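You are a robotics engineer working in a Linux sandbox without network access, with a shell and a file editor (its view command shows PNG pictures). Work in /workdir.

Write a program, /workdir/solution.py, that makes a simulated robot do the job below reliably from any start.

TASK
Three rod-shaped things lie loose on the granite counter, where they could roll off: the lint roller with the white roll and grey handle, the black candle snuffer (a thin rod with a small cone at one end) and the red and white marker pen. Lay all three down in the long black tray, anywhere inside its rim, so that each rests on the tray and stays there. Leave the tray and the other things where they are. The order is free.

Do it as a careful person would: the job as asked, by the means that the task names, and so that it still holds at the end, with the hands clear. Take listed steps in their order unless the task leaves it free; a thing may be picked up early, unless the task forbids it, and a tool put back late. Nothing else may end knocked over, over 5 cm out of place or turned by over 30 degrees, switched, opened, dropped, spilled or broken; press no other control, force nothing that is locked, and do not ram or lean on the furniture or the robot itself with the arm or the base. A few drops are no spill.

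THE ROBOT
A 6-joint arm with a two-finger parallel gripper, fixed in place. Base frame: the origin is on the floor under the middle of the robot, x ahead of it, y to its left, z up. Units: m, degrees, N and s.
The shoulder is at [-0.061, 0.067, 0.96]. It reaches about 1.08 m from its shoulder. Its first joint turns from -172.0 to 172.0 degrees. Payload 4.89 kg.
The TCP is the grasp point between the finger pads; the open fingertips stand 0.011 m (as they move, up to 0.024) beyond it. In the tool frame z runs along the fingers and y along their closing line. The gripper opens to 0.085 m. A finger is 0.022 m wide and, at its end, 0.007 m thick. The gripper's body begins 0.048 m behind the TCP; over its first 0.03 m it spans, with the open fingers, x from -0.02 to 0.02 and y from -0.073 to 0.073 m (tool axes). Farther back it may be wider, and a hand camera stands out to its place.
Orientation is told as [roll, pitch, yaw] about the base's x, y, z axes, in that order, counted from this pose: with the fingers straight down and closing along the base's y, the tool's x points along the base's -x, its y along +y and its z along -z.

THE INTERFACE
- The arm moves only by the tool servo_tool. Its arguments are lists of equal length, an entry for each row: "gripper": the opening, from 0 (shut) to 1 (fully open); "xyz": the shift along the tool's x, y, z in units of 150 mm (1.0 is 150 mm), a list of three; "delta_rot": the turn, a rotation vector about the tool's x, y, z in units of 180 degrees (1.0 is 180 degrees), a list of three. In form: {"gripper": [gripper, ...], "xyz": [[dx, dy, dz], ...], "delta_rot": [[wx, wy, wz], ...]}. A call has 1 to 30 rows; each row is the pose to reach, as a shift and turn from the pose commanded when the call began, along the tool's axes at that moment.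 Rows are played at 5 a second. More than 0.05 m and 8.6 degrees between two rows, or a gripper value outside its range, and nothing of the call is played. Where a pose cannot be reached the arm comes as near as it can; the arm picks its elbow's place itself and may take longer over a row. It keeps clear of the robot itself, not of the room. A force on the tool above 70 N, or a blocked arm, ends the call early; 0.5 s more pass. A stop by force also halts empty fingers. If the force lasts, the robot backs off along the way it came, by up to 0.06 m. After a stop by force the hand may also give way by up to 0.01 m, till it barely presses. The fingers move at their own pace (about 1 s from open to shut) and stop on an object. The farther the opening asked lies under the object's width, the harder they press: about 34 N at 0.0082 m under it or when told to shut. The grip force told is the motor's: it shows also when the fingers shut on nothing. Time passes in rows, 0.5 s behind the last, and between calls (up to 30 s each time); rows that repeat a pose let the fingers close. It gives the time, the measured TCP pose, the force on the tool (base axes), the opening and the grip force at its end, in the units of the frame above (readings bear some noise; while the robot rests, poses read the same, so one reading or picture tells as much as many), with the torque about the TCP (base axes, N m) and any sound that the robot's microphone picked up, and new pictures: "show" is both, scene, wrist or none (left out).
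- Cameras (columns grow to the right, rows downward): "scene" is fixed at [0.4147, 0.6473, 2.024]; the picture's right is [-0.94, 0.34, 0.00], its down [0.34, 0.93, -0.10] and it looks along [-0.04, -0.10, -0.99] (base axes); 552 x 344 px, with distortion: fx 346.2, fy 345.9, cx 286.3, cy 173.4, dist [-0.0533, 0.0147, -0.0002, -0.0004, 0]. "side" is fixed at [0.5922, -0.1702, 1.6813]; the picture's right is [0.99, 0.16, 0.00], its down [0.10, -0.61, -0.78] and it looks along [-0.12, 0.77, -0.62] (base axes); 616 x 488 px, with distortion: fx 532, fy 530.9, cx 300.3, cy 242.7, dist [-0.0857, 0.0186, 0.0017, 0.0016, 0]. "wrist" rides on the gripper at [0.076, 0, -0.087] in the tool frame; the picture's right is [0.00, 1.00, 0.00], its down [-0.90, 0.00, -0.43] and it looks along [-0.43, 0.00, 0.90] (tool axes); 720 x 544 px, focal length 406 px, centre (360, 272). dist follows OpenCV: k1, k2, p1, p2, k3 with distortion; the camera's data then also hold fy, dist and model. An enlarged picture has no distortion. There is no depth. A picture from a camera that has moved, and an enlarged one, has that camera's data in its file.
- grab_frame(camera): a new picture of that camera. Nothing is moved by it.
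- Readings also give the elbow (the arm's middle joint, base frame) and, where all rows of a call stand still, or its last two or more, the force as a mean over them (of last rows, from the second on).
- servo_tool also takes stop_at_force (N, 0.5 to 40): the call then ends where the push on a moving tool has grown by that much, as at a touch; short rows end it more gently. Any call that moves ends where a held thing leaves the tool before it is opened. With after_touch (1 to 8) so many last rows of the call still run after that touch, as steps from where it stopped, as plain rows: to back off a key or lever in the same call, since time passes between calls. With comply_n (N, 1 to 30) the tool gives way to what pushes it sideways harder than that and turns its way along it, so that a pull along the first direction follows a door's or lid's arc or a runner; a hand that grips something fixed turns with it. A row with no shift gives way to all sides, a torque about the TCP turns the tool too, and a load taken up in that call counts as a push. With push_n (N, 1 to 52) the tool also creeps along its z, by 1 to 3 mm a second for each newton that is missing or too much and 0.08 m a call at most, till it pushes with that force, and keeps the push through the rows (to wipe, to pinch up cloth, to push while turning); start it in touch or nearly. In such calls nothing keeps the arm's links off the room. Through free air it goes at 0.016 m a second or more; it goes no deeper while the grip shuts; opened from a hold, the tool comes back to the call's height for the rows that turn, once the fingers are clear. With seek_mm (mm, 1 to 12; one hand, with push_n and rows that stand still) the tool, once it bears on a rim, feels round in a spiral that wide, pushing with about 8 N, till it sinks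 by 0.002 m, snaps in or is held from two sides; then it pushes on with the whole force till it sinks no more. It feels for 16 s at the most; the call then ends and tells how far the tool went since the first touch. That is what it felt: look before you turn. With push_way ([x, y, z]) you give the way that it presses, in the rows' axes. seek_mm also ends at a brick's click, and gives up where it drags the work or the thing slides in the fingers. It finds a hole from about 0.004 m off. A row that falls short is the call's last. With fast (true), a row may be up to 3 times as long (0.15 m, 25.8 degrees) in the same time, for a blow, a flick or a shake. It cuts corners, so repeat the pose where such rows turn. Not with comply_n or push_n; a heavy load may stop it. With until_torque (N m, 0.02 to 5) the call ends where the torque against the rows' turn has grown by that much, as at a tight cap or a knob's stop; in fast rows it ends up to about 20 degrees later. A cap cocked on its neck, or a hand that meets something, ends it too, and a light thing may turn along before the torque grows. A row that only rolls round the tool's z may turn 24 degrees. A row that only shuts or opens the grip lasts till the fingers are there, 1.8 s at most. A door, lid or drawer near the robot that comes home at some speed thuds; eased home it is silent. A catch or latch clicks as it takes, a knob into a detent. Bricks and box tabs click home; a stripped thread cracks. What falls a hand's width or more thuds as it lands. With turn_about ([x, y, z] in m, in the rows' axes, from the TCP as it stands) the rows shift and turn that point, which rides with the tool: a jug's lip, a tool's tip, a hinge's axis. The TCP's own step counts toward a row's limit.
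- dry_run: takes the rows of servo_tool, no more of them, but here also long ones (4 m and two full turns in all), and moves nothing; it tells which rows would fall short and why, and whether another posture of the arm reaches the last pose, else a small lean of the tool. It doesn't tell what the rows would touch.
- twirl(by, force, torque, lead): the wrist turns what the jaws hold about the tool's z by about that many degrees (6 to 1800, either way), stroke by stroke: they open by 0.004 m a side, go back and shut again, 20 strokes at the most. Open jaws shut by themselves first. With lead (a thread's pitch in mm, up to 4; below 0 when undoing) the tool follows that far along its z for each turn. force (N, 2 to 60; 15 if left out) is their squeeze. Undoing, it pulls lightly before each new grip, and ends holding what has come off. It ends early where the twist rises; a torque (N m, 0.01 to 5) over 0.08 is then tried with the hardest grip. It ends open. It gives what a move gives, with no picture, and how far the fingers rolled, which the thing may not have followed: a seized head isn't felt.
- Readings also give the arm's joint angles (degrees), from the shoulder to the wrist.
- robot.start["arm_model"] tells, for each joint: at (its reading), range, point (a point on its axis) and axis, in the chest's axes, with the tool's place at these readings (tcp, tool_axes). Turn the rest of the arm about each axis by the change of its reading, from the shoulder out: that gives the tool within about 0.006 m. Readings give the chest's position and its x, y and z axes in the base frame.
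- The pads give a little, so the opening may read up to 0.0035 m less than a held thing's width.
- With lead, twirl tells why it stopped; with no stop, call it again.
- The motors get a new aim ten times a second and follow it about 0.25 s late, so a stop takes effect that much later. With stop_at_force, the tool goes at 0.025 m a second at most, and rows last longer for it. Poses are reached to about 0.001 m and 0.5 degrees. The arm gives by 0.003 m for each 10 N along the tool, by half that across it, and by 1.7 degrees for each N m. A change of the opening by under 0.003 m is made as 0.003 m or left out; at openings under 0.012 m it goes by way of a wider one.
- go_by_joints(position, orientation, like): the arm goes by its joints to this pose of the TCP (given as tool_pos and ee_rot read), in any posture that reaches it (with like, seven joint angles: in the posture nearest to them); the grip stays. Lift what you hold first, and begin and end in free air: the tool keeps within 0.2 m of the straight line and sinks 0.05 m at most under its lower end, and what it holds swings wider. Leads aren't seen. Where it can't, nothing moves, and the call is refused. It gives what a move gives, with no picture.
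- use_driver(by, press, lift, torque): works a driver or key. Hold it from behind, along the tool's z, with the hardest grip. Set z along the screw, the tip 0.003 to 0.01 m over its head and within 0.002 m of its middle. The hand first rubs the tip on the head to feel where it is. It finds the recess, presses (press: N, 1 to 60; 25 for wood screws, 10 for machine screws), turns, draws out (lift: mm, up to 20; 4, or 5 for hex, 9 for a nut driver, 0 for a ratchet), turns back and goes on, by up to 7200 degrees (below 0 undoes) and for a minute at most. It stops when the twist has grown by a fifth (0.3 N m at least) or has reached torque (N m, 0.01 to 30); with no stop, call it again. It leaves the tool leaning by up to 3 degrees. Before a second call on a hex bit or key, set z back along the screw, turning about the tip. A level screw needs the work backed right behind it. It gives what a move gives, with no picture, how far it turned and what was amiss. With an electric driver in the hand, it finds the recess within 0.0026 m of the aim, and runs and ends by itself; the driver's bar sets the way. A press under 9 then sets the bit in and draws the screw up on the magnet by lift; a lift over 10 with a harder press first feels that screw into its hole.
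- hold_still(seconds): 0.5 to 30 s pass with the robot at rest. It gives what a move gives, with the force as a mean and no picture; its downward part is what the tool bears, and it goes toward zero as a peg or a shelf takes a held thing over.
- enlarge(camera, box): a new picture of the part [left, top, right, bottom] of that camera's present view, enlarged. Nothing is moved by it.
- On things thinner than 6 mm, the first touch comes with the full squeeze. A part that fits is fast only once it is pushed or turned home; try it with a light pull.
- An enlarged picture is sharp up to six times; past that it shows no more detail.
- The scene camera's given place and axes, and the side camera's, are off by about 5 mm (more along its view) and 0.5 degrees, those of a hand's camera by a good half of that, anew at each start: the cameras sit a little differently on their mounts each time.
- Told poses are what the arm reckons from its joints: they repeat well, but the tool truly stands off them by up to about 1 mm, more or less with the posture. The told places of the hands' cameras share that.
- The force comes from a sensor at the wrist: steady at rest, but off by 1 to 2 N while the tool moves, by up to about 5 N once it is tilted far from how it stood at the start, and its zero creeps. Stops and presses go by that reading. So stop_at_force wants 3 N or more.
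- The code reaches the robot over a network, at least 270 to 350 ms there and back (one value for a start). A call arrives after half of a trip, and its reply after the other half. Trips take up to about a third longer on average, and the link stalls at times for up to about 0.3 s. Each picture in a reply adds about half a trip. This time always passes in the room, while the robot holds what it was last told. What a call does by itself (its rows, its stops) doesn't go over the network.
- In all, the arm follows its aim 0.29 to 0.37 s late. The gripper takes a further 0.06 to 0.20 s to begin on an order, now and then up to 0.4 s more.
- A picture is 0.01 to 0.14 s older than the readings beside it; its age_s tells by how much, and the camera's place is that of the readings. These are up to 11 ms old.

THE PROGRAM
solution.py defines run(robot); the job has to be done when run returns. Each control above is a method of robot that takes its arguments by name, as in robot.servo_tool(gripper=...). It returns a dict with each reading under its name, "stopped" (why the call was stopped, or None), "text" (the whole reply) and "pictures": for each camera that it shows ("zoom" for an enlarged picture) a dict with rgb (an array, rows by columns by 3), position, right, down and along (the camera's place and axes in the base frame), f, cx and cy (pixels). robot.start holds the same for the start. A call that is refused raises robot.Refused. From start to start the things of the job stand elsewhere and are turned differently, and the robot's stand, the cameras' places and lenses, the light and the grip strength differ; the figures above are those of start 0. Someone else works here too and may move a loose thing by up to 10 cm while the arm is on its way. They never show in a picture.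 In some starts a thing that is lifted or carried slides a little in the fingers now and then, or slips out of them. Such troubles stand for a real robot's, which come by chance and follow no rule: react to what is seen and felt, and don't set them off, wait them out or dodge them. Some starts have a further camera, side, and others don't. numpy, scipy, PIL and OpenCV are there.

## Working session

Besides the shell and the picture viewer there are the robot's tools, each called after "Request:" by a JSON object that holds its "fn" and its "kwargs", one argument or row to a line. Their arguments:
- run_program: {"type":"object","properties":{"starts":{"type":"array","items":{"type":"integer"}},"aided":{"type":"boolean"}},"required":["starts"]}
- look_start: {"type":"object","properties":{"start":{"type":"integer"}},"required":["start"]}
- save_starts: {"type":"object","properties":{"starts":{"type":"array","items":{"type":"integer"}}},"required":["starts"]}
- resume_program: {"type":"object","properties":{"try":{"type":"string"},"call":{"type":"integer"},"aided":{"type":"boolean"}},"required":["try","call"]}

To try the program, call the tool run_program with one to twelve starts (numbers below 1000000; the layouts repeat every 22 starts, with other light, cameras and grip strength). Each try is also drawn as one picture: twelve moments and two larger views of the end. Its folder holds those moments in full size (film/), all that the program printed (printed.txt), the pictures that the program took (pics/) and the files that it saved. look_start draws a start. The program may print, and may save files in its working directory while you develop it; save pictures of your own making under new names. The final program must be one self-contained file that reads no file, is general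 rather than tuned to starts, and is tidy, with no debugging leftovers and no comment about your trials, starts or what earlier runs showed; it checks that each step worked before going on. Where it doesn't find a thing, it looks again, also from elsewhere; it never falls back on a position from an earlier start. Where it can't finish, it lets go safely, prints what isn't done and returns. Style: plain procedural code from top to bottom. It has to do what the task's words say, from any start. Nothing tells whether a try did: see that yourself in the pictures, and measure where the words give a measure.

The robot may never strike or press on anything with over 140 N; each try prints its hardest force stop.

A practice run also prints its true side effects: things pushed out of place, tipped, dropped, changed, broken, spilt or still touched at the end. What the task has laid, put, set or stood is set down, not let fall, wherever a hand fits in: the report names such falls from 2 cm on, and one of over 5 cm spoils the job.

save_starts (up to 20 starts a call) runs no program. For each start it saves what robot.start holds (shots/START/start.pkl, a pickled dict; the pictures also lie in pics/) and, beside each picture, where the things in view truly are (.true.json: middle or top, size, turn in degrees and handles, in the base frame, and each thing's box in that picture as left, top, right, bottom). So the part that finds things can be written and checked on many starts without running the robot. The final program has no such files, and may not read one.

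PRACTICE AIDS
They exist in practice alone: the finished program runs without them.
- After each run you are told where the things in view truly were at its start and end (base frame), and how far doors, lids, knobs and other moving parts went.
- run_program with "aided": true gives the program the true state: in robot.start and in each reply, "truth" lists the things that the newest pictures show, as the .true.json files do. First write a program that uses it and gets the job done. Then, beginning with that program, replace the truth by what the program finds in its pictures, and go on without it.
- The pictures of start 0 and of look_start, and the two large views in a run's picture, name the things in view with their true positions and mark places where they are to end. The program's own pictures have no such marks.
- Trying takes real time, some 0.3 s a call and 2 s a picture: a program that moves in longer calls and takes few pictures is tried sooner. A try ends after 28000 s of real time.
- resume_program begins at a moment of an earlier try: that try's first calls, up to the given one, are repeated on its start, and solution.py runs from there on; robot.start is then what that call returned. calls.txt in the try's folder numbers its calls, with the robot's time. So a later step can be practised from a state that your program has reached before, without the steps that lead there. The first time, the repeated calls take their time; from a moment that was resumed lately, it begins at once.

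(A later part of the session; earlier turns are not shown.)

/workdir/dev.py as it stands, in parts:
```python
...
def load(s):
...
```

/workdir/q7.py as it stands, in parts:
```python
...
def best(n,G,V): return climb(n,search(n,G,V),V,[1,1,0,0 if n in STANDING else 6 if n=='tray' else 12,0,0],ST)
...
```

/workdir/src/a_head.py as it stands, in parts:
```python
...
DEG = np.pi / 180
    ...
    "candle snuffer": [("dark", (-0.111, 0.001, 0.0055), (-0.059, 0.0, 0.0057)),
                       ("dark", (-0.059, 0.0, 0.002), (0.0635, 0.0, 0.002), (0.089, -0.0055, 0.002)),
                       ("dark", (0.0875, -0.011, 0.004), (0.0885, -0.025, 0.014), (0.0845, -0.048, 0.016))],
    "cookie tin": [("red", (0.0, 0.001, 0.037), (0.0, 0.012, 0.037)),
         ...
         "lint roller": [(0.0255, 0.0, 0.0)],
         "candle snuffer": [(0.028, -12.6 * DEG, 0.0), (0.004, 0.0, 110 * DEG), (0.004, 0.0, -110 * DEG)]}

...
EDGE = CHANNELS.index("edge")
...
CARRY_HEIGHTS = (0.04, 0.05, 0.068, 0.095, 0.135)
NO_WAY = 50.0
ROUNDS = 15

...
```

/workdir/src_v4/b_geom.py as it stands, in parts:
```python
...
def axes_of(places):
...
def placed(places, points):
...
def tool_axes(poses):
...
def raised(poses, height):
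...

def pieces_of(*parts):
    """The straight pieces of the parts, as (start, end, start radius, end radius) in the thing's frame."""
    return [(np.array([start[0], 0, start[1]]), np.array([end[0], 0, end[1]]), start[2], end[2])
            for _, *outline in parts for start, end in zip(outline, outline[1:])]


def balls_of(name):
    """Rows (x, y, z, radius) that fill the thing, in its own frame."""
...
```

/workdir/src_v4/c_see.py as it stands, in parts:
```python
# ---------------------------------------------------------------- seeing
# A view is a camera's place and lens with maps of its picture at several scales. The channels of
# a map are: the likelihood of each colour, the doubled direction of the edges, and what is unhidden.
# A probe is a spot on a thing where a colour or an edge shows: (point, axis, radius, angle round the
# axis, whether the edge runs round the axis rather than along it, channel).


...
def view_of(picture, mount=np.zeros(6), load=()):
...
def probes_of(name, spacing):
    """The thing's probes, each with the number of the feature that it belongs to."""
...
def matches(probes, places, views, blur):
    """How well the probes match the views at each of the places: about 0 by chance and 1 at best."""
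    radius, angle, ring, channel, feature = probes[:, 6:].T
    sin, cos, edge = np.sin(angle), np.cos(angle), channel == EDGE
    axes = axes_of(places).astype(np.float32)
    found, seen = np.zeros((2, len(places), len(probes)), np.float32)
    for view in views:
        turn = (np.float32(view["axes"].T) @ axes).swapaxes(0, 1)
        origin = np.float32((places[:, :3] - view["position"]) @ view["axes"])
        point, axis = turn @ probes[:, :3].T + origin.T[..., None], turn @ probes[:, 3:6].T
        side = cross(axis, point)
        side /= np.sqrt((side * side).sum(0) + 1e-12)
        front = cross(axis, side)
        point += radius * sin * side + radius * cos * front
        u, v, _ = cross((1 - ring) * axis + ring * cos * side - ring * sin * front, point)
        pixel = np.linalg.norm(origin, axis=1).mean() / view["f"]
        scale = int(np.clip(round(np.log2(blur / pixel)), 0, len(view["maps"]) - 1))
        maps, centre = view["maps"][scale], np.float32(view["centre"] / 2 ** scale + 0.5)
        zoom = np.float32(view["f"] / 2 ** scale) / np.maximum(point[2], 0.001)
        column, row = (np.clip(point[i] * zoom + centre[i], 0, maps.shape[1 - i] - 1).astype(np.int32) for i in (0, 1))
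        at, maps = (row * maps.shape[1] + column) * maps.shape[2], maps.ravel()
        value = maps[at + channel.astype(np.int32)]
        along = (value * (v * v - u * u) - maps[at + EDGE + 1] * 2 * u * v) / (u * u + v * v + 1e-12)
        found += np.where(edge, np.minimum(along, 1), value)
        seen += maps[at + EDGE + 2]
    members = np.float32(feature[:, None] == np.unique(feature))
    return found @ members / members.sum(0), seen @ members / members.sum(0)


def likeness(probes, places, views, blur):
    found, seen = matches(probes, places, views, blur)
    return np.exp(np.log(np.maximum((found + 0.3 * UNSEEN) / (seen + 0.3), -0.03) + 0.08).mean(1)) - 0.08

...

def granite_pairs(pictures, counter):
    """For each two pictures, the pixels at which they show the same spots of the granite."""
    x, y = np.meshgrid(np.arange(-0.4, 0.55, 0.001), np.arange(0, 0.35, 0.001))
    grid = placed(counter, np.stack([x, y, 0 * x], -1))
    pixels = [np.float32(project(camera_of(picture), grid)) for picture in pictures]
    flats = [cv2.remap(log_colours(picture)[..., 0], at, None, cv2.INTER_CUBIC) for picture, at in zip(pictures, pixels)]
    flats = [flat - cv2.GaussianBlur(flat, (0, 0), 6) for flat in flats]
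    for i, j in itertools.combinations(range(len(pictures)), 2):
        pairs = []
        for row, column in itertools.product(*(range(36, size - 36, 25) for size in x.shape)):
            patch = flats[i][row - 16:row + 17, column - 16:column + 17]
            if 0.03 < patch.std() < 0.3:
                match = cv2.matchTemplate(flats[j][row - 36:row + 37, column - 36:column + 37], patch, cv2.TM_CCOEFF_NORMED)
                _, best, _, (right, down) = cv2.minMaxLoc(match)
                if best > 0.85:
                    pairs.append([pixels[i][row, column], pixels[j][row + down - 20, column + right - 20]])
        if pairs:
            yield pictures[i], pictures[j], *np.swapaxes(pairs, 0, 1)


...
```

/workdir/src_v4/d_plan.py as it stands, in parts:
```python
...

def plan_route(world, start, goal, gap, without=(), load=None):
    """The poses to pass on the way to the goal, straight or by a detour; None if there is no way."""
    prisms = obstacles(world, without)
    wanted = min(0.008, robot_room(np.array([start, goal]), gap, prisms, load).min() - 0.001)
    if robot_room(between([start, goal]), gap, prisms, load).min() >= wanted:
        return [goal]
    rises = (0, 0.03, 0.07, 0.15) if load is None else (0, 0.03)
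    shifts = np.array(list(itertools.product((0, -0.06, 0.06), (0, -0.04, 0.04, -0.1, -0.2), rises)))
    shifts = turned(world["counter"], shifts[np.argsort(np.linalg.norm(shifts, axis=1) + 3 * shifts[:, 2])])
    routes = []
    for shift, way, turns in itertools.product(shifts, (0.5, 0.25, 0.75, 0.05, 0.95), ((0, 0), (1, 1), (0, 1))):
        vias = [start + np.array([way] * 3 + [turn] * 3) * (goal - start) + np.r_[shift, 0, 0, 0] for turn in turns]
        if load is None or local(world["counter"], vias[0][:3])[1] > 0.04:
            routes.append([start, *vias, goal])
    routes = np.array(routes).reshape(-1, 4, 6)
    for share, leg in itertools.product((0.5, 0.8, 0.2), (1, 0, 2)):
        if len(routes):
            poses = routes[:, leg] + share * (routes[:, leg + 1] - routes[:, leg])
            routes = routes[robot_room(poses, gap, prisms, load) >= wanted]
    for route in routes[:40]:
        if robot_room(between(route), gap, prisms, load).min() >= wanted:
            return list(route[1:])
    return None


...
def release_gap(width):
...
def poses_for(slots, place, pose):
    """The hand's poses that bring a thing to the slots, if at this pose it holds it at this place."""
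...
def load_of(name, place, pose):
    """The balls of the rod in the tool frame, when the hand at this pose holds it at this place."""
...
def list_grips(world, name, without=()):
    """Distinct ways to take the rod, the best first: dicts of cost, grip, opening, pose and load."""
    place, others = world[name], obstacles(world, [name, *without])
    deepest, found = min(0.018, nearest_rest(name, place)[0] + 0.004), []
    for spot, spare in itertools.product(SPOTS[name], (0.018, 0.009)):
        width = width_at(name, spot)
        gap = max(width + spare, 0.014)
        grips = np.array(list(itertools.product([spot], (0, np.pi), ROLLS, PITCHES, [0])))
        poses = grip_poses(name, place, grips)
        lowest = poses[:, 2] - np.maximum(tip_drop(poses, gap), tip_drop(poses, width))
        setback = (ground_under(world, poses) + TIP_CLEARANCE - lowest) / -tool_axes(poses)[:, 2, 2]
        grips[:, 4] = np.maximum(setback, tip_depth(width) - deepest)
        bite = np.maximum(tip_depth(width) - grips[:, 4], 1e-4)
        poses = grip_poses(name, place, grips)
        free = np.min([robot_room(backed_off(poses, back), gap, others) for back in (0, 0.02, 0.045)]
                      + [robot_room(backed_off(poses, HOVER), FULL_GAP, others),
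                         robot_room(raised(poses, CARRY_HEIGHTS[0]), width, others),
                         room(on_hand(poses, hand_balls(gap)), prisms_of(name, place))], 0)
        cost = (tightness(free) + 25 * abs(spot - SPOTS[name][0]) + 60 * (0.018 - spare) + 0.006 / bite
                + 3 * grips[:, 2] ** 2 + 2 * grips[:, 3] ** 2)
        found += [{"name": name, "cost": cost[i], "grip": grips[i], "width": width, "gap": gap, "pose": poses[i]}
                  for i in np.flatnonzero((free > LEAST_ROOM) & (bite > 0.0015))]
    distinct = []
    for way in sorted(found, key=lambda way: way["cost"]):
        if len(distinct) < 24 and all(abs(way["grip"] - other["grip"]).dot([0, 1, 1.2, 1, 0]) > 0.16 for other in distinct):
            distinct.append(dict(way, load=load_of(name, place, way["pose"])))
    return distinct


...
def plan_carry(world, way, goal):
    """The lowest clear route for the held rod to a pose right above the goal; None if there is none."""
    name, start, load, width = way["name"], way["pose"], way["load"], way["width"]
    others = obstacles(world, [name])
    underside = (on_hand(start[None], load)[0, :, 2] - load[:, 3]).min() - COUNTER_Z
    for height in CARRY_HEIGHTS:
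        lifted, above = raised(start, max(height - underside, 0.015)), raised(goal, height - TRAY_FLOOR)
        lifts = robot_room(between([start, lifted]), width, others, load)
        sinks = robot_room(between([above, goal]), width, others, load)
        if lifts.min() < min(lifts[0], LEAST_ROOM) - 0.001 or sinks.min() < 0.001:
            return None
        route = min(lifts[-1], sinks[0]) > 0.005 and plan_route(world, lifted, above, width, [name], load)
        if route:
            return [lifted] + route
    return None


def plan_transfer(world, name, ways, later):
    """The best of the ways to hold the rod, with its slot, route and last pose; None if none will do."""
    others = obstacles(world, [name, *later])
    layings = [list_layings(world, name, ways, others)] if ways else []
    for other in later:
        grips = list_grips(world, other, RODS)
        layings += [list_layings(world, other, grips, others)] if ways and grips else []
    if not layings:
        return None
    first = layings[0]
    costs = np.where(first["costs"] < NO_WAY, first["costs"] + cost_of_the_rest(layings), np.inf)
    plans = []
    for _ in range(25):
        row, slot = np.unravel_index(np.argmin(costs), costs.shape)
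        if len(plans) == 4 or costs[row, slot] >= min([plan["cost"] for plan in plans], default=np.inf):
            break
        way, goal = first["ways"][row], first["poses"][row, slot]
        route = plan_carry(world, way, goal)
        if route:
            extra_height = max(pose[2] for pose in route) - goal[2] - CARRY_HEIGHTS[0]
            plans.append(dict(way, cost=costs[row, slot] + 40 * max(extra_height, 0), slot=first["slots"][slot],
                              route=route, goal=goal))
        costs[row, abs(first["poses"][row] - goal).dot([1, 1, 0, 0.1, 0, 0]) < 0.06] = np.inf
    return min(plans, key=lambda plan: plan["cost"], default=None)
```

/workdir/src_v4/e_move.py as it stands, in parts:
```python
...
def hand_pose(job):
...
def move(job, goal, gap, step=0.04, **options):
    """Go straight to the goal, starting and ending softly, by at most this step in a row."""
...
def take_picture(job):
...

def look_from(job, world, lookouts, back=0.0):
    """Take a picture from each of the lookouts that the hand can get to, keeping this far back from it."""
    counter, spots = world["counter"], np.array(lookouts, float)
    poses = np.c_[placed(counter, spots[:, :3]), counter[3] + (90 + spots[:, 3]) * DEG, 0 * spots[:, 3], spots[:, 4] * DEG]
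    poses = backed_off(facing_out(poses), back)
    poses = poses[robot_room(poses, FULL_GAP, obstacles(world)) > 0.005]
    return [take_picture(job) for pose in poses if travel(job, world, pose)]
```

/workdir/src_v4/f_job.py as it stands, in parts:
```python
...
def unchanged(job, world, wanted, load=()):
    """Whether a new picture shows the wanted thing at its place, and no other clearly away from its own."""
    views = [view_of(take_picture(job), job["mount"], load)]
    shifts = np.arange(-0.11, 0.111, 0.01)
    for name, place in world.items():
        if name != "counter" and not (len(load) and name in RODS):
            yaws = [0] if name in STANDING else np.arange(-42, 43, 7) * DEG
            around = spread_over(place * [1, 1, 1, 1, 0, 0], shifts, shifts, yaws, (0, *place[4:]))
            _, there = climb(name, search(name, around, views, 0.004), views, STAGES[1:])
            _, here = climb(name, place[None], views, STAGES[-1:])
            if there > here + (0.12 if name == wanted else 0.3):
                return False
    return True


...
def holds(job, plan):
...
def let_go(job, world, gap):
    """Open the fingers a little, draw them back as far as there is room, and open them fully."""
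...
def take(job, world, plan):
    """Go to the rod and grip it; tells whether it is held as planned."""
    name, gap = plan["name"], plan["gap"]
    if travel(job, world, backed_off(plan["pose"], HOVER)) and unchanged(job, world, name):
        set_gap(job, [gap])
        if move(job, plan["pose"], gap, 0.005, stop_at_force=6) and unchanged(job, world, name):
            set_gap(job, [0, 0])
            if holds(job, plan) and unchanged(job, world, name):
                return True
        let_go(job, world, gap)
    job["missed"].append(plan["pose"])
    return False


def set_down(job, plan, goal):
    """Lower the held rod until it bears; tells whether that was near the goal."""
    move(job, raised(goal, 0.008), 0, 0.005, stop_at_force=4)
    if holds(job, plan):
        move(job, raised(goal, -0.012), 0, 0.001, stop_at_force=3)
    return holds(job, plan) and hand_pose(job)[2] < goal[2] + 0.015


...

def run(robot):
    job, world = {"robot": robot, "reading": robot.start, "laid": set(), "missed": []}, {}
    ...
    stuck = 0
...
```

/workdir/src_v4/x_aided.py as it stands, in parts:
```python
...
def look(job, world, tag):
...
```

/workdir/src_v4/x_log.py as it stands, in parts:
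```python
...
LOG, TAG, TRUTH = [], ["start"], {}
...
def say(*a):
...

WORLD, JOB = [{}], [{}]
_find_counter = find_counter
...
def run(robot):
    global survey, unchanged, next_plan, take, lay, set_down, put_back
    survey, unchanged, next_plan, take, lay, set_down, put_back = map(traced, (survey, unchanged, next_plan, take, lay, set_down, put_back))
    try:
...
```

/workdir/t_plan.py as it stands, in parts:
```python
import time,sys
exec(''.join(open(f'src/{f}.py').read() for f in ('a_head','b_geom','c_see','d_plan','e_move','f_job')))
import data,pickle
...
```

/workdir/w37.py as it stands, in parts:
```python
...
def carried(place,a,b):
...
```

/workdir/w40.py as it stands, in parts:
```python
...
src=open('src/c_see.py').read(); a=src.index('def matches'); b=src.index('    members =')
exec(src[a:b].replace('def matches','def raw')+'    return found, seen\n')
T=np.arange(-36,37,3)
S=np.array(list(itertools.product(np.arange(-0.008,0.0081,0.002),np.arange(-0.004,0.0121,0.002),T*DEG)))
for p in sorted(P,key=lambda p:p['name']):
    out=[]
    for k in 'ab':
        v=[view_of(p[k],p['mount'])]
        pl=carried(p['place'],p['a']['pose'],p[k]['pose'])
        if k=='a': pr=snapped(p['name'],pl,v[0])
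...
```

```bash
cd /workdir && export OMP_NUM_THREADS=1 OPENBLAS_NUM_THREADS=1 && python - <<'E'
import re
def sub(f,a,b):
    s=open(f'src/{f}.py').read(); assert s.count(a)==1,(f,a,s.count(a)); open(f'src/{f}.py','w').write(s.replace(a,b))
sub('a_head','''(0.0635, 0.0, 0.002), (0.089, -0.0055, 0.002)),
                       ("dark", (0.0875, -0.011, 0.004), (0.0885, -0.025, 0.014), (0.0845, -0.048, 0.016))],''','''(0.064, 0.0, 0.002), (0.092, -0.0055, 0.002)),
                       ("dark", (0.092, -0.01, 0.0045), (0.0895, -0.0215, 0.013), (0.084, -0.0464, 0.0164))],''')
sub('a_head','(0.004, 0.0, 110 * DEG), (0.004, 0.0, -110 * DEG)','(0.005, 0.0, 110 * DEG), (0.005, 0.0, -110 * DEG)')
sub('a_head','NO_WAY = 50.0\n','''LEG = 0.045
SLIDE = 0.015
NO_WAY = 50.0
''')
sub('b_geom','''def pieces_of(''','''def carried(place, pose, later):
    """Where the hand has a thing at a later pose, if at this pose it holds it at this place."""
    turn = tool_axes(later) @ tool_axes(pose).T
    angles = Rotation.from_matrix(turn @ axes_of(place)).as_euler("ZYX")
    return np.r_[later[:3] + turn @ (place[:3] - pose[:3]), angles]


def pieces_of(''')
sub('c_see','''# A view is a camera's place and lens with maps of its picture at several scales. The channels of
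# a map are: the likelihood of each colour, the doubled direction of the edges, and what is unhidden.
# A probe is a spot on a thing where a colour or an edge shows: (point, axis, radius, angle round the
# axis, whether the edge runs round the axis rather than along it, channel).
''','''# A view is a camera's place and lens with maps of its picture at several scales. The channels of a map
# are: the likelihood of each colour, the darkness, the doubled direction of the edges, and what is unhidden.
# A probe is a spot on a thing where a colour or an edge shows: (point, axis, radius, angle round the axis,
# whether the edge runs round the axis rather than along it, channel, number of its feature).
''')
sub('c_see','''    """How well the probes match the views at each of the places: about 0 by chance and 1 at best."""
    radius, angle, ring, channel, feature = probes[:, 6:].T
''','''    """For each place and probe: how well it matches, and how well it is seen, summed over the views."""
    radius, angle, ring, channel, _ = probes[:, 6:].T
''')
sub('c_see','''    members = np.float32(feature[:, None] == np.unique(feature))
    return found @ members / members.sum(0), seen @ members / members.sum(0)


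def likeness(probes, places, views, blur):
    found, seen = matches(probes, places, views, blur)
''','''    return found, seen


def likeness(probes, places, views, blur):
    """How well all features match the views at each of the places: about 0 by chance and 1 at best."""
    members = np.float32(probes[:, 10:] == np.unique(probes[:, 10]))
    found, seen = (values @ members / members.sum(0) for values in matches(probes, places, views, blur))
''')
sub('c_see','''def granite_pairs(''','''def outline_of(name, place, view):
    """Probes for those edges of the rod that this close view shows, each set right on its edge."""
    probes, shifts = probes_of(name, 0.003), np.linspace(-0.003, 0.003, 41)
    tries = np.repeat(probes[probes[:, 9] == EDGE, None], len(shifts), 1)
    tries[..., 6] += (1 - tries[..., 8]) * shifts / 2
    tries[..., :3] += tries[..., 8:9] * shifts[:, None] * tries[..., 3:6]
    found, _ = matches(np.vstack(tries), place[None], [view], 0.0002)
    found = found.reshape(len(tries), -1) * np.exp(-(shifts / 0.006) ** 2)
    return tries[np.arange(len(tries)), found.argmax(1)][found.max(1) > 0.3]


def slid_place(name, place, pose, outline, view):
    """The held rod's new place if the view shows that it has slid or swung in the fingers, else None."""
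    slides = np.array(list(itertools.product(np.linspace(-0.008, 0.008, 9), [0], np.linspace(-0.004, 0.012, 9),
                                             np.linspace(-45, 45, 31) * DEG)))
    axes, balls = tool_axes(pose), balls_of(name)[:, :3]
    pivot, turns = pose[:3] + 0.012 * axes[:, 2], Rotation.from_rotvec(slides[:, 3:] * axes[:, 1]).as_matrix()
    places = np.c_[pivot + turns @ (place[:3] - pivot) + slides[:, :3] @ axes.T,
                   Rotation.from_matrix(turns @ axes_of(place)).as_euler("ZYX")]
    scores = matches(outline, places, [view], 0.0002)[0].sum(1) / max(len(outline), 40)
    near = abs(placed(places, balls) - placed(place, balls))[..., 2].max(1) < SLIDE
    return places[scores.argmax()] if scores.max() > scores[near].max() + 0.08 else None


def granite_pairs(''')
sub('d_plan','''dicts of cost, grip, opening, pose and load."""''','''dicts of cost, grip, opening, pose, place and load."""''')
sub('d_plan','25 * abs(spot','45 * abs(spot')
sub('d_plan','distinct.append(dict(way, load=','distinct.append(dict(way, place=place, load=')
sub('d_plan','''def plan_route(''','''def stops_along(start, route):
    """The route, cut into legs in which no part of a held rod moves far."""
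    stops = []
    for here, goal in zip([start, *route], route):
        sweep = np.linalg.norm(goal[:3] - here[:3]) + 0.1 * np.linalg.norm(goal[3:] - here[3:])
        stops += list(np.linspace(here, goal, int(sweep / LEG) + 2)[1:])
    return stops


def plan_route(''')
sub('d_plan','''def plan_transfer(''','''def plan_anew(world, plan, place, pose):
    """Fit the plan to a rod that has slid to this place: to be levelled or, failing that, laid as it hangs."""
    name, balls = plan["name"], balls_of(plan["name"])
    target, hanging = carried(plan["place"], plan["pose"], plan["goal"]), carried(place, pose, plan["goal"])
    sag = np.subtract(*[(placed(where, balls[:, :3])[:, 2] - balls[:, 3]).min() for where in (target, hanging)])
    plan.update(place=place, pose=pose, load=load_of(name, place, pose))
    for goal in (poses_for(target[None], place, pose)[0], raised(plan["goal"], sag)):
        plan.update(goal=goal, route=plan_carry(world, plan, goal))
        if plan["route"]:
            break


def plan_transfer(''')
s=open('src/f_job.py').read()
a=s.index('def set_down('); b=s.index('def run(')
s=s[:a]+'''def carry(job, world, plan):
    """Take the held rod along its route, looking after each leg whether it has slid; tells whether it arrived."""
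    stops = []
    for _ in range(LEGS):
        pose, view = hand_pose(job), view_of(take_picture(job), job["mount"])
        place = carried(plan["place"], plan["pose"], pose)
        if "outline" not in plan:
            plan["outline"] = outline_of(plan["name"], place, view)
        place = slid_place(plan["name"], place, pose, plan["outline"], view)
        if place is not None:
            plan_anew(world, plan, place, pose)
            stops = []
        if not plan["route"]:
            break
        if not stops and abs(pose - plan["route"][-1]).max() < 0.02:
            return True
        stops = stops or stops_along(pose, plan["route"])
        if not move(job, stops.pop(0), 0, 0.025):
            break
    return False


def set_down(job, plan, goal):
    """Lower the held rod until it bears; tells whether that was near the goal."""
    move(job, raised(goal, 0.008), 0, 0.005, stop_at_force=4)
    if holds(job, plan):
        move(job, raised(goal, -0.012), 0, 0.001, stop_at_force=3)
    return holds(job, plan) and hand_pose(job)[2] < goal[2] + 0.015


def put_back(job, world, plan):
    """Set the held rod down where it was taken or, with no way back, right below the hand."""
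    home = poses_for(world[plan["name"]][None], plan["place"], plan["pose"])[0]
    plan.update(goal=home, route=plan_carry(world, dict(plan, pose=hand_pose(job)), home))
    carry(job, world, plan)
    below = hand_pose(job)
    below[2] = home[2]
    if holds(job, plan):
        set_down(job, plan, below)


def lay(job, world, plan):
    """Carry the held rod to its slot and set it down; tells whether all went as planned."""
    name = plan["name"]
    job["laid"].discard(name)
    arrived = carry(job, world, plan) and unchanged(job, world, "tray", plan["load"])
    if arrived and set_down(job, plan, plan["goal"]):
        world[name] = plan["slot"]
        job["laid"].add(name)
    elif holds(job, plan):
        put_back(job, world, plan)
    let_go(job, world, release_gap(plan["width"]))
    return name in job["laid"] and unchanged(job, world, name)


'''+s[b:]
open('src/f_job.py','w').write(s)
E
cat t_see.py | head -30; cat t_plan.py | head -70
```

```text
exec(''.join(open(f'src/{f}.py').read() for f in ('a_head','b_geom','c_see')))
import data,pickle,time
np.set_printoptions(precision=3,suppress=True,linewidth=200)
C=pickle.load(open('v/cal.pkl','rb'))
def true_place(n,t):
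    lvl=.934 if n not in RODS or t['centre'][2]<{'marker pen':.945,'lint roller':.962,'candle snuffer':.958}[n] else .938
    return np.array([*t['centre'][:2],lvl+(RESTS[n][0][0] if n in RESTS else 0),(45 if n in STANDING else t['yaw'])*DEG,RESTS[n][0][1] if n in RESTS else 0,0])
def mk(s,e): return view_of(dict(e['pic'],pose=e['pose'],gap=e['gap']),C[s])
def maps_picture(v,sc=0):
    m=v['maps'][sc]; pal=np.array([[30,70,110],[0,160,255],[255,255,255],[150,150,150],[200,100,0],[120,0,120],[0,0,255],[0,255,0],[0,0,0]])
    a=(m[...,:EDGE]@pal).clip(0,255).astype(np.uint8)
    h=np.stack([(np.arctan2(m[...,EDGE+1],m[...,EDGE])/np.pi+1)*90,np.full(m.shape[:2],255),np.minimum(np.hypot(m[...,EDGE],m[...,EDGE+1]),1)*255],-1).astype(np.uint8)
    return [cv2.resize(q,(640,484),interpolation=cv2.INTER_AREA if sc==0 else cv2.INTER_NEAREST) for q in (a,cv2.cvtColor(h,cv2.COLOR_HSV2BGR))]
import os,functools
SETS=pickle.load(open('v/sets.pkl','rb')) if os.path.exists('v/sets.pkl') else []
@functools.lru_cache(2)
def LOGS(pat,s): return data.log(s,pat)
def pics(S,n=5): return [e['pic'] for e in LOGS(S['pat'],S['s'])[S['i']:S['j']]][:n]
def SET(pat,s,k=-1): return [S for S in SETS if S['pat']==pat and S['s']==s][k]
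def outline(v,name,place,sp=.003):
    pr=probes_of(name,sp); P=placed(place,pr[:,:3]); D=turned(place,pr[:,3:6])
    sd=unit(np.cross(D,P-v['position'])); P=P+pr[:,6:7]*(np.sin(pr[:,7:8])*sd+np.cos(pr[:,7:8])*np.cross(D,sd))
    return project(v,P),pr[:,9]
def crop(pic,mount,items,point,half=45,zoom=4,sp=.003):
    v=camera_of(pic,mount); u=project(v,np.array(point)); hx,hy=half if isinstance(half,tuple) else (half,half)
    M=np.array([[zoom,0,zoom*(hx-u[0])],[0,zoom,zoom*(hy-u[1])]])
    im=cv2.warpAffine((255*(pic['rgb'][...,::-1]/255)**.55).astype(np.uint8),M,(int(2*hx*zoom),int(2*hy*zoom)),flags=cv2.INTER_CUBIC)
    for k,(n,p) in enumerate(items):
        for q,ch in zip(*outline(v,n,p,sp)):
            if ch==EDGE and abs(q).max()<3000: cv2.circle(im,tuple(np.round(M@[*q,1]).astype(int).tolist()),1,[(255,255,0),(255,0,255),(0,255,0)][k%3],-1)
import time,sys
exec(''.join(open(f'src/{f}.py').read() for f in ('a_head','b_geom','c_see','d_plan','e_move','f_job')))
import data,pickle
np.set_printoptions(precision=3,suppress=True,linewidth=200)
def true_world(s):
    L=pickle.load(open(data.glob.glob(f'runs/00[456]_start{s}/log.pkl')[-1],'rb'))['log']; T={}
    for e in L[:3]: T.update({data.NAMES.get(t['name'],t['name']):t for t in e['truth']})
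    w={'counter':data.counter(s)}
    for n in ['tray',*STANDING,*RODS]: w[n]=np.array([*T[n]['centre'][:2],.934+(RESTS[n][0][0] if n in RESTS else 0),T[n]['yaw']*DEG,RESTS[n][0][1] if n in RESTS else 0,0])
    return w
if __name__=='__main__':
  for s in map(int,sys.argv[1:]):
    w=true_world(s); job={'laid':set(),'missed':[]}
    P=[facing_out(np.r_[placed(w['counter'],[[x,y,h]])[0],w['counter'][3]+(90+yaw)*DEG,0,pi*DEG]) for x,y,h,yaw,pi in LOOKOUTS+FURTHER_LOOKOUTS]
    print(s,'lookout room',robot_room(np.array(P),FULL_GAP,obstacles(w)),[len(plan_route(w,a,b,FULL_GAP) or []) for a,b in zip(P,P[1:])])
    for k in range(4):
        t=time.time(); p=next_plan(job,w)
        if p is None:
            if k<3: print(s,'NONE')
            break
        n=p['name'];g=p['grip']; pose=p['pose']; sl=p['slot']
        print(s,n[:6],f'c={p["cost"]:.1f} s={g[0]:.3f} roll={g[2]/DEG:.0f} pitch={g[3]/DEG:.0f} bite={tip_depth(width_at(n,g[0]))-g[4]:.4f} gap={p["gap"]:.3f} yaw {pose[3]/DEG:.0f}->{p["goal"][3]/DEG:.0f} r{p["goal"][4]/DEG:.0f} slot',local(w['tray'],sl[:3])[:2],f'{wrap(sl[3]-w["tray"][3])/DEG:.0f} h={max(q[2] for q in p["route"])-pose[2]:.3f} n={len(p["route"])} free={room(np.c_[placed(sl,balls_of(n)[:,:3]),balls_of(n)[:,3]][None],obstacles(w,[n]))[0]:.4f} t={time.time()-t:.1f}')
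        w[n]=sl; job['laid'].add(n)
```

```bash
cd /workdir && export OMP_NUM_THREADS=1 OPENBLAS_NUM_THREADS=1 && python - <<'E'
def sub(f,a,b):
    s=open(f'src/{f}.py').read(); assert s.count(a)==1,(f,a,s.count(a)); open(f'src/{f}.py','w').write(s.replace(a,b))
s=open('src/f_job.py').read()
a=s.index('def carry('); b=s.index('def set_down(')
s=s[:a]+'''def carry(job, world, plan):
    """Take the held rod along its route, looking after each leg whether it has slid; tells whether it arrived."""
    stops = stops_along(hand_pose(job), plan["route"])
    for _ in range(MOST_LEGS):
        if not stops:
            return bool(plan["route"])
        if not (move(job, stops.pop(0), 0, 0.025) and holds(job, plan)):
            break
        pose = hand_pose(job)
        place = slid_place(plan["name"], carried(plan["place"], plan["pose"], pose), pose, plan["outline"], look(job))
        if place is not None:
            plan_anew(world, plan, place, pose)
            stops = stops_along(pose, plan["route"])
    return False


'''+s[b:]
open('src/f_job.py','w').write(s)
sub('f_job','''            if holds(job, plan) and unchanged(job, world, name):
''','''            if holds(job, plan) and unchanged(job, world, name):
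                plan["outline"] = outline_of(name, carried(plan["place"], plan["pose"], hand_pose(job)), look(job))
''')
sub('f_job','views = [view_of(take_picture(job), job["mount"], load)]','views = [look(job, load)]')
sub('e_move','''def look_from(''','''def look(job, load=()):
    return view_of(take_picture(job), job["mount"], load)


def look_from(''')
sub('a_head','ROUNDS = 15','MOST_LEGS = 80\nROUNDS = 15')
sub('d_plan','straight or by a detour; None if there is no way."""','straight or by a detour; none if there is no way."""')
sub('d_plan','''            return list(route[1:])
    return None''','''            return list(route[1:])
    return []''')
sub('d_plan','to a pose right above the goal; None if there is none."""','to a pose right above the goal; empty if there is none."""')
sub('d_plan','''sinks.min() < 0.001:
            return None''','''sinks.min() < 0.001:
            break''')
sub('d_plan','''            return [lifted] + route
    return None''','''            return [lifted] + route
    return []''')
s=open('src/x_log.py').read()
s=s.replace('global survey, unchanged, next_plan, take, lay, set_down, put_back','global survey, unchanged, next_plan, take, lay, set_down, put_back, carry')
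s=s.replace('survey, unchanged, next_plan, take, lay, set_down, put_back = map(traced, (survey, unchanged, next_plan, take, lay, set_down, put_back))','survey, unchanged, next_plan, take, lay, set_down, put_back, carry = map(traced, (survey, unchanged, next_plan, take, lay, set_down, put_back, carry))')
s=s.replace('''WORLD, JOB = [{}], [{}]''','''_slid_place, _plan_anew, _matches, LAST = slid_place, plan_anew, matches, [None]


def matches(*a):
    LAST[0] = _matches(*a)
    return LAST[0]


def slid_place(name, place, pose, outline, view):
    out = _slid_place(name, place, pose, outline, view)
    s = (LAST[0][0].sum(1) / max(len(outline), 40)).reshape(9, 9, 31); i, j, k = np.unravel_index(s.argmax(), s.shape)
    say(f"        leg pic {len(LOG) - 1} {name[:4]} n {len(outline)} dx {2 * i - 8} dz {2 * j - 4} turn {3 * k - 45} best {s.max():.2f} gain {s.max() - s[:, :, 13:18].max():.2f}", "SLID" if out is not None else "")
    LOG[-1].update(outline=outline, place=place, name=name)
    return out


def plan_anew(world, plan, place, pose):
    old = plan["goal"]
    _plan_anew(world, plan, place, pose)
    say("      plan_anew goal change", plan["goal"] - old, "route", len(plan["route"]))


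WORLD, JOB = [{}], [{}]''')
open('src/x_log.py','w').write(s)
open('src/z_off.py','w').write('''SPOTS = {"marker pen": [-0.036, 0.036], "lint roller": [0.07, -0.02], "candle snuffer": [-0.02, -0.035]}
''')
E
./build.sh x_log z_off; python t_plan.py 0 3 5 9 19 | cut -c1-170
```

```text
1205 solution.py
0 lookout room [0.065 0.037 0.02  0.028 0.031 0.018 0.044 0.031 0.018] [1, 1, 1, 1, 1, 1, 1, 1]
0 marker c=7.8 s=0.000 roll=0 pitch=0 bite=0.0075 gap=0.036 yaw 189->141 r0 slot [ 0.105 -0.018] -174 h=0.041 n=2 free=0.0163 t=2.0
0 candle c=5.9 s=0.015 roll=-7 pitch=-10 bite=0.0180 gap=0.022 yaw 137->134 r-7 slot [0.064 0.03 ] -3 h=0.044 n=4 free=0.0120 t=0.6
0 lint r c=3.6 s=0.030 roll=-21 pitch=-10 bite=0.0111 gap=0.071 yaw 135->-42 r0 slot [-0.058 -0.   ] -177 h=0.041 n=4 free=0.0083 t=0.3
3 lookout room [0.084 0.064 0.043 0.045 0.044 0.034 0.068 0.055 0.046] [1, 1, 1, 1, 1, 1, 1, 1]
3 marker c=10.6 s=0.000 roll=0 pitch=-30 bite=0.0023 gap=0.036 yaw 67->48 r0 slot [-0.105  0.018] 6 h=0.041 n=2 free=0.0163 t=1.8
3 candle c=6.4 s=0.015 roll=0 pitch=-20 bite=0.0180 gap=0.022 yaw 129->39 r0 slot [-0.064 -0.03 ] 177 h=0.044 n=4 free=0.0120 t=0.6
3 lint r c=4.3 s=0.030 roll=14 pitch=-20 bite=0.0135 gap=0.071 yaw 44->45 r0 slot [0.058 0.   ] 3 h=0.070 n=4 free=0.0083 t=0.6
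5 lookout room [0.102 0.072 0.057 0.066 0.068 0.059 0.088 0.068 0.05 ] [1, 1, 1, 1, 1, 1, 1, 1]
5 marker c=8.3 s=0.000 roll=7 pitch=0 bite=0.0056 gap=0.027 yaw 58->-39 r-7 slot [ 0.105 -0.018] 6 h=0.041 n=4 free=0.0185 t=1.9
5 candle c=4.7 s=0.015 roll=0 pitch=-10 bite=0.0180 gap=0.022 yaw 135->132 r0 slot [0.064 0.03 ] -3 h=0.044 n=4 free=0.0120 t=0.6
5 lint r c=2.6 s=0.030 roll=0 pitch=-10 bite=0.0180 gap=0.071 yaw 68->-42 r0 slot [-0.058  0.   ] -177 h=0.041 n=4 free=0.0089 t=0.3
9 lookout room [0.101 0.089 0.066 0.06  0.054 0.048 0.089 0.077 0.073] [1, 1, 1, 1, 1, 1, 1, 1]
9 marker c=7.6 s=0.018 roll=7 pitch=0 bite=0.0056 gap=0.036 yaw 26->-39 r-7 slot [ 0.105 -0.018] 6 h=0.041 n=4 free=0.0185 t=1.9
9 candle c=5.0 s=0.015 roll=-7 pitch=0 bite=0.0180 gap=0.022 yaw 137->134 r-7 slot [0.064 0.03 ] -3 h=0.054 n=4 free=0.0120 t=1.0
9 lint r c=2.3 s=0.030 roll=0 pitch=-10 bite=0.0180 gap=0.071 yaw 46->138 r0 slot [-0.058  0.   ] -177 h=0.041 n=2 free=0.0089 t=0.3
19 lookout room [0.065 0.046 0.024 0.026 0.025 0.014 0.046 0.035 0.029] [1, 1, 1, 1, 1, 1, 1, 1]
19 marker c=9.4 s=-0.018 roll=0 pitch=-10 bite=0.0057 gap=0.036 yaw 58->-39 r0 slot [ 0.105 -0.018] 6 h=0.041 n=4 free=0.0185 t=2.0
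19 candle c=5.4 s=0.015 roll=-7 pitch=0 bite=0.0180 gap=0.022 yaw 137->134 r-7 slot [0.064 0.03 ] -3 h=0.044 n=4 free=0.0120 t=0.6
19 lint r c=3.2 s=0.030 roll=-21 pitch=0 bite=0.0129 gap=0.071 yaw 135->-42 r0 slot [-0.058  0.   ] -177 h=0.041 n=4 free=0.0089 t=0.3
```

Request:
{"fn": "run_program", "kwargs": {
  "starts": [19,4,12,25,21]
}}

```text
start 19: the program ran to its end; ended at 297 s after 170 calls; force stops 0; side effects: none; picture: runs/012_start19/film.png
truly, at the start (base frame, m): candle snuffer middle [0.399, 0.789, 0.956], turned -45.0 degrees; black tray top [0.75, 0.453, 0.938], turned -45.0 degrees; lint roller middle [0.542, 0.802, 0.96], turned -45.0 degrees; marker pen middle [0.623, 0.678, 0.943], turned 58.0 degrees
truly, at the end (base frame, m): candle snuffer middle [0.778, 0.393, 0.96], turned -41.0 degrees; black tray top [0.75, 0.453, 0.938], turned -45.0 degrees; lint roller middle [0.709, 0.496, 0.964], turned 135.0 degrees; marker pen middle [0.842, 0.398, 0.947], turned 129.0 degrees; long black tray middle [0.75, 0.453, 0.945], turned -45.0 degrees; pottery penguin middle [0.805, 0.535, 0.994], turned -75.0 degrees
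The marker pen lies in the tray.
The candle snuffer lies in the tray.
The lint roller lies in the tray.

start 4: the program ran to its end; ended at 385 s after 203 calls; force stops 0; side effects: none; picture: runs/012_start4/film.png
truly, at the start (base frame, m): candle snuffer middle [0.378, 0.767, 0.956], turned -41.0 degrees; black tray top [0.754, 0.448, 0.938], turned -45.0 degrees; lint roller middle [0.546, 0.798, 0.96], turned -45.0 degrees; marker pen middle [0.516, 0.625, 0.943], turned 125.0 degrees
truly, at the end (base frame, m): candle snuffer middle [0.814, 0.425, 0.96], turned -48.0 degrees; black tray top [0.754, 0.448, 0.938], turned -45.0 degrees; lint roller middle [0.713, 0.491, 0.964], turned 135.0 degrees; marker pen middle [0.812, 0.361, 0.947], turned 141.0 degrees; long black tray middle [0.754, 0.448, 0.945], turned -45.0 degrees; pottery penguin middle [0.809, 0.531, 0.994], turned -75.0 degrees
The marker pen lies in the tray.
The candle snuffer lies in the tray.
The lint roller lies in the tray.

start 12: the program ran to its end; ended at 288 s after 174 calls; force stops 0; side effects: none; picture: runs/012_start12/film.png
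truly, at the start (base frame, m): candle snuffer middle [0.298, 0.717, 0.956], turned -37.0 degrees; black tray top [0.632, 0.429, 0.938], turned -45.0 degrees; lint roller middle [0.424, 0.778, 0.96], turned -45.0 degrees; marker pen middle [0.466, 0.623, 0.943], turned 45.0 degrees; left stocking holder middle [0.732, -0.102, 0.893], turned -45.0 degrees; long black tray middle [0.632, 0.429, 0.945], turned -45.0 degrees
truly, at the end (base frame, m): candle snuffer middle [0.663, 0.367, 0.96], turned -42.0 degrees; black tray top [0.632, 0.429, 0.938], turned -45.0 degrees; lint roller middle [0.595, 0.472, 0.964], turned 135.0 degrees; marker pen middle [0.727, 0.372, 0.947], turned 129.0 degrees; long black tray middle [0.632, 0.429, 0.945], turned -45.0 degrees; pottery penguin middle [0.688, 0.511, 0.994], turned -75.0 degrees
The marker pen lies in the tray.
The candle snuffer lies in the tray.
The lint roller lies in the tray.

start 25: the program ran to its end; ended at 268 s after 138 calls; force stops 0; side effects: none; picture: runs/012_start25/film.png
truly, at the start (base frame, m): candle snuffer middle [0.382, 0.695, 0.956], turned 129.0 degrees; black tray top [0.643, 0.605, 0.938], turned -138.0 degrees; lint roller middle [0.541, 0.835, 0.96], turned -136.0 degrees; marker pen middle [0.554, 0.684, 0.943], turned -113.0 degrees
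truly, at the end (base frame, m): candle snuffer middle [0.685, 0.604, 0.96], turned 43.0 degrees; black tray top [0.643, 0.605, 0.938], turned -137.0 degrees; lint roller middle [0.592, 0.573, 0.964], turned -131.0 degrees; marker pen middle [0.719, 0.677, 0.946], turned -131.0 degrees; pottery penguin middle [0.751, 0.518, 0.994], turned -75.0 degrees; long black tray middle [0.643, 0.605, 0.945], turned -137.0 degrees
The marker pen lies in the tray.
The candle snuffer lies in the tray.
The lint roller lies in the tray.

start 21: the program ran to its end; ended at 363 s after 193 calls; force stops 0; side effects: none; picture: runs/012_start21/film.png
truly, at the start (base frame, m): candle snuffer middle [0.356, 0.761, 0.956], turned -45.0 degrees; black tray top [0.707, 0.425, 0.938], turned -45.0 degrees; lint roller middle [0.499, 0.774, 0.96], turned -45.0 degrees; marker pen middle [0.512, 0.612, 0.943], turned 26.0 degrees
truly, at the end (base frame, m): candle snuffer middle [0.735, 0.364, 0.96], turned -42.0 degrees; black tray top [0.707, 0.425, 0.938], turned -45.0 degrees; lint roller middle [0.667, 0.466, 0.964], turned 135.0 degrees; marker pen middle [0.801, 0.368, 0.947], turned 129.0 degrees; long black tray middle [0.707, 0.425, 0.945], turned -45.0 degrees; pottery penguin middle [0.763, 0.507, 0.994], turned -75.0 degrees
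The marker pen lies in the tray.
The candle snuffer lies in the tray.
The lint roller lies in the tray.
```

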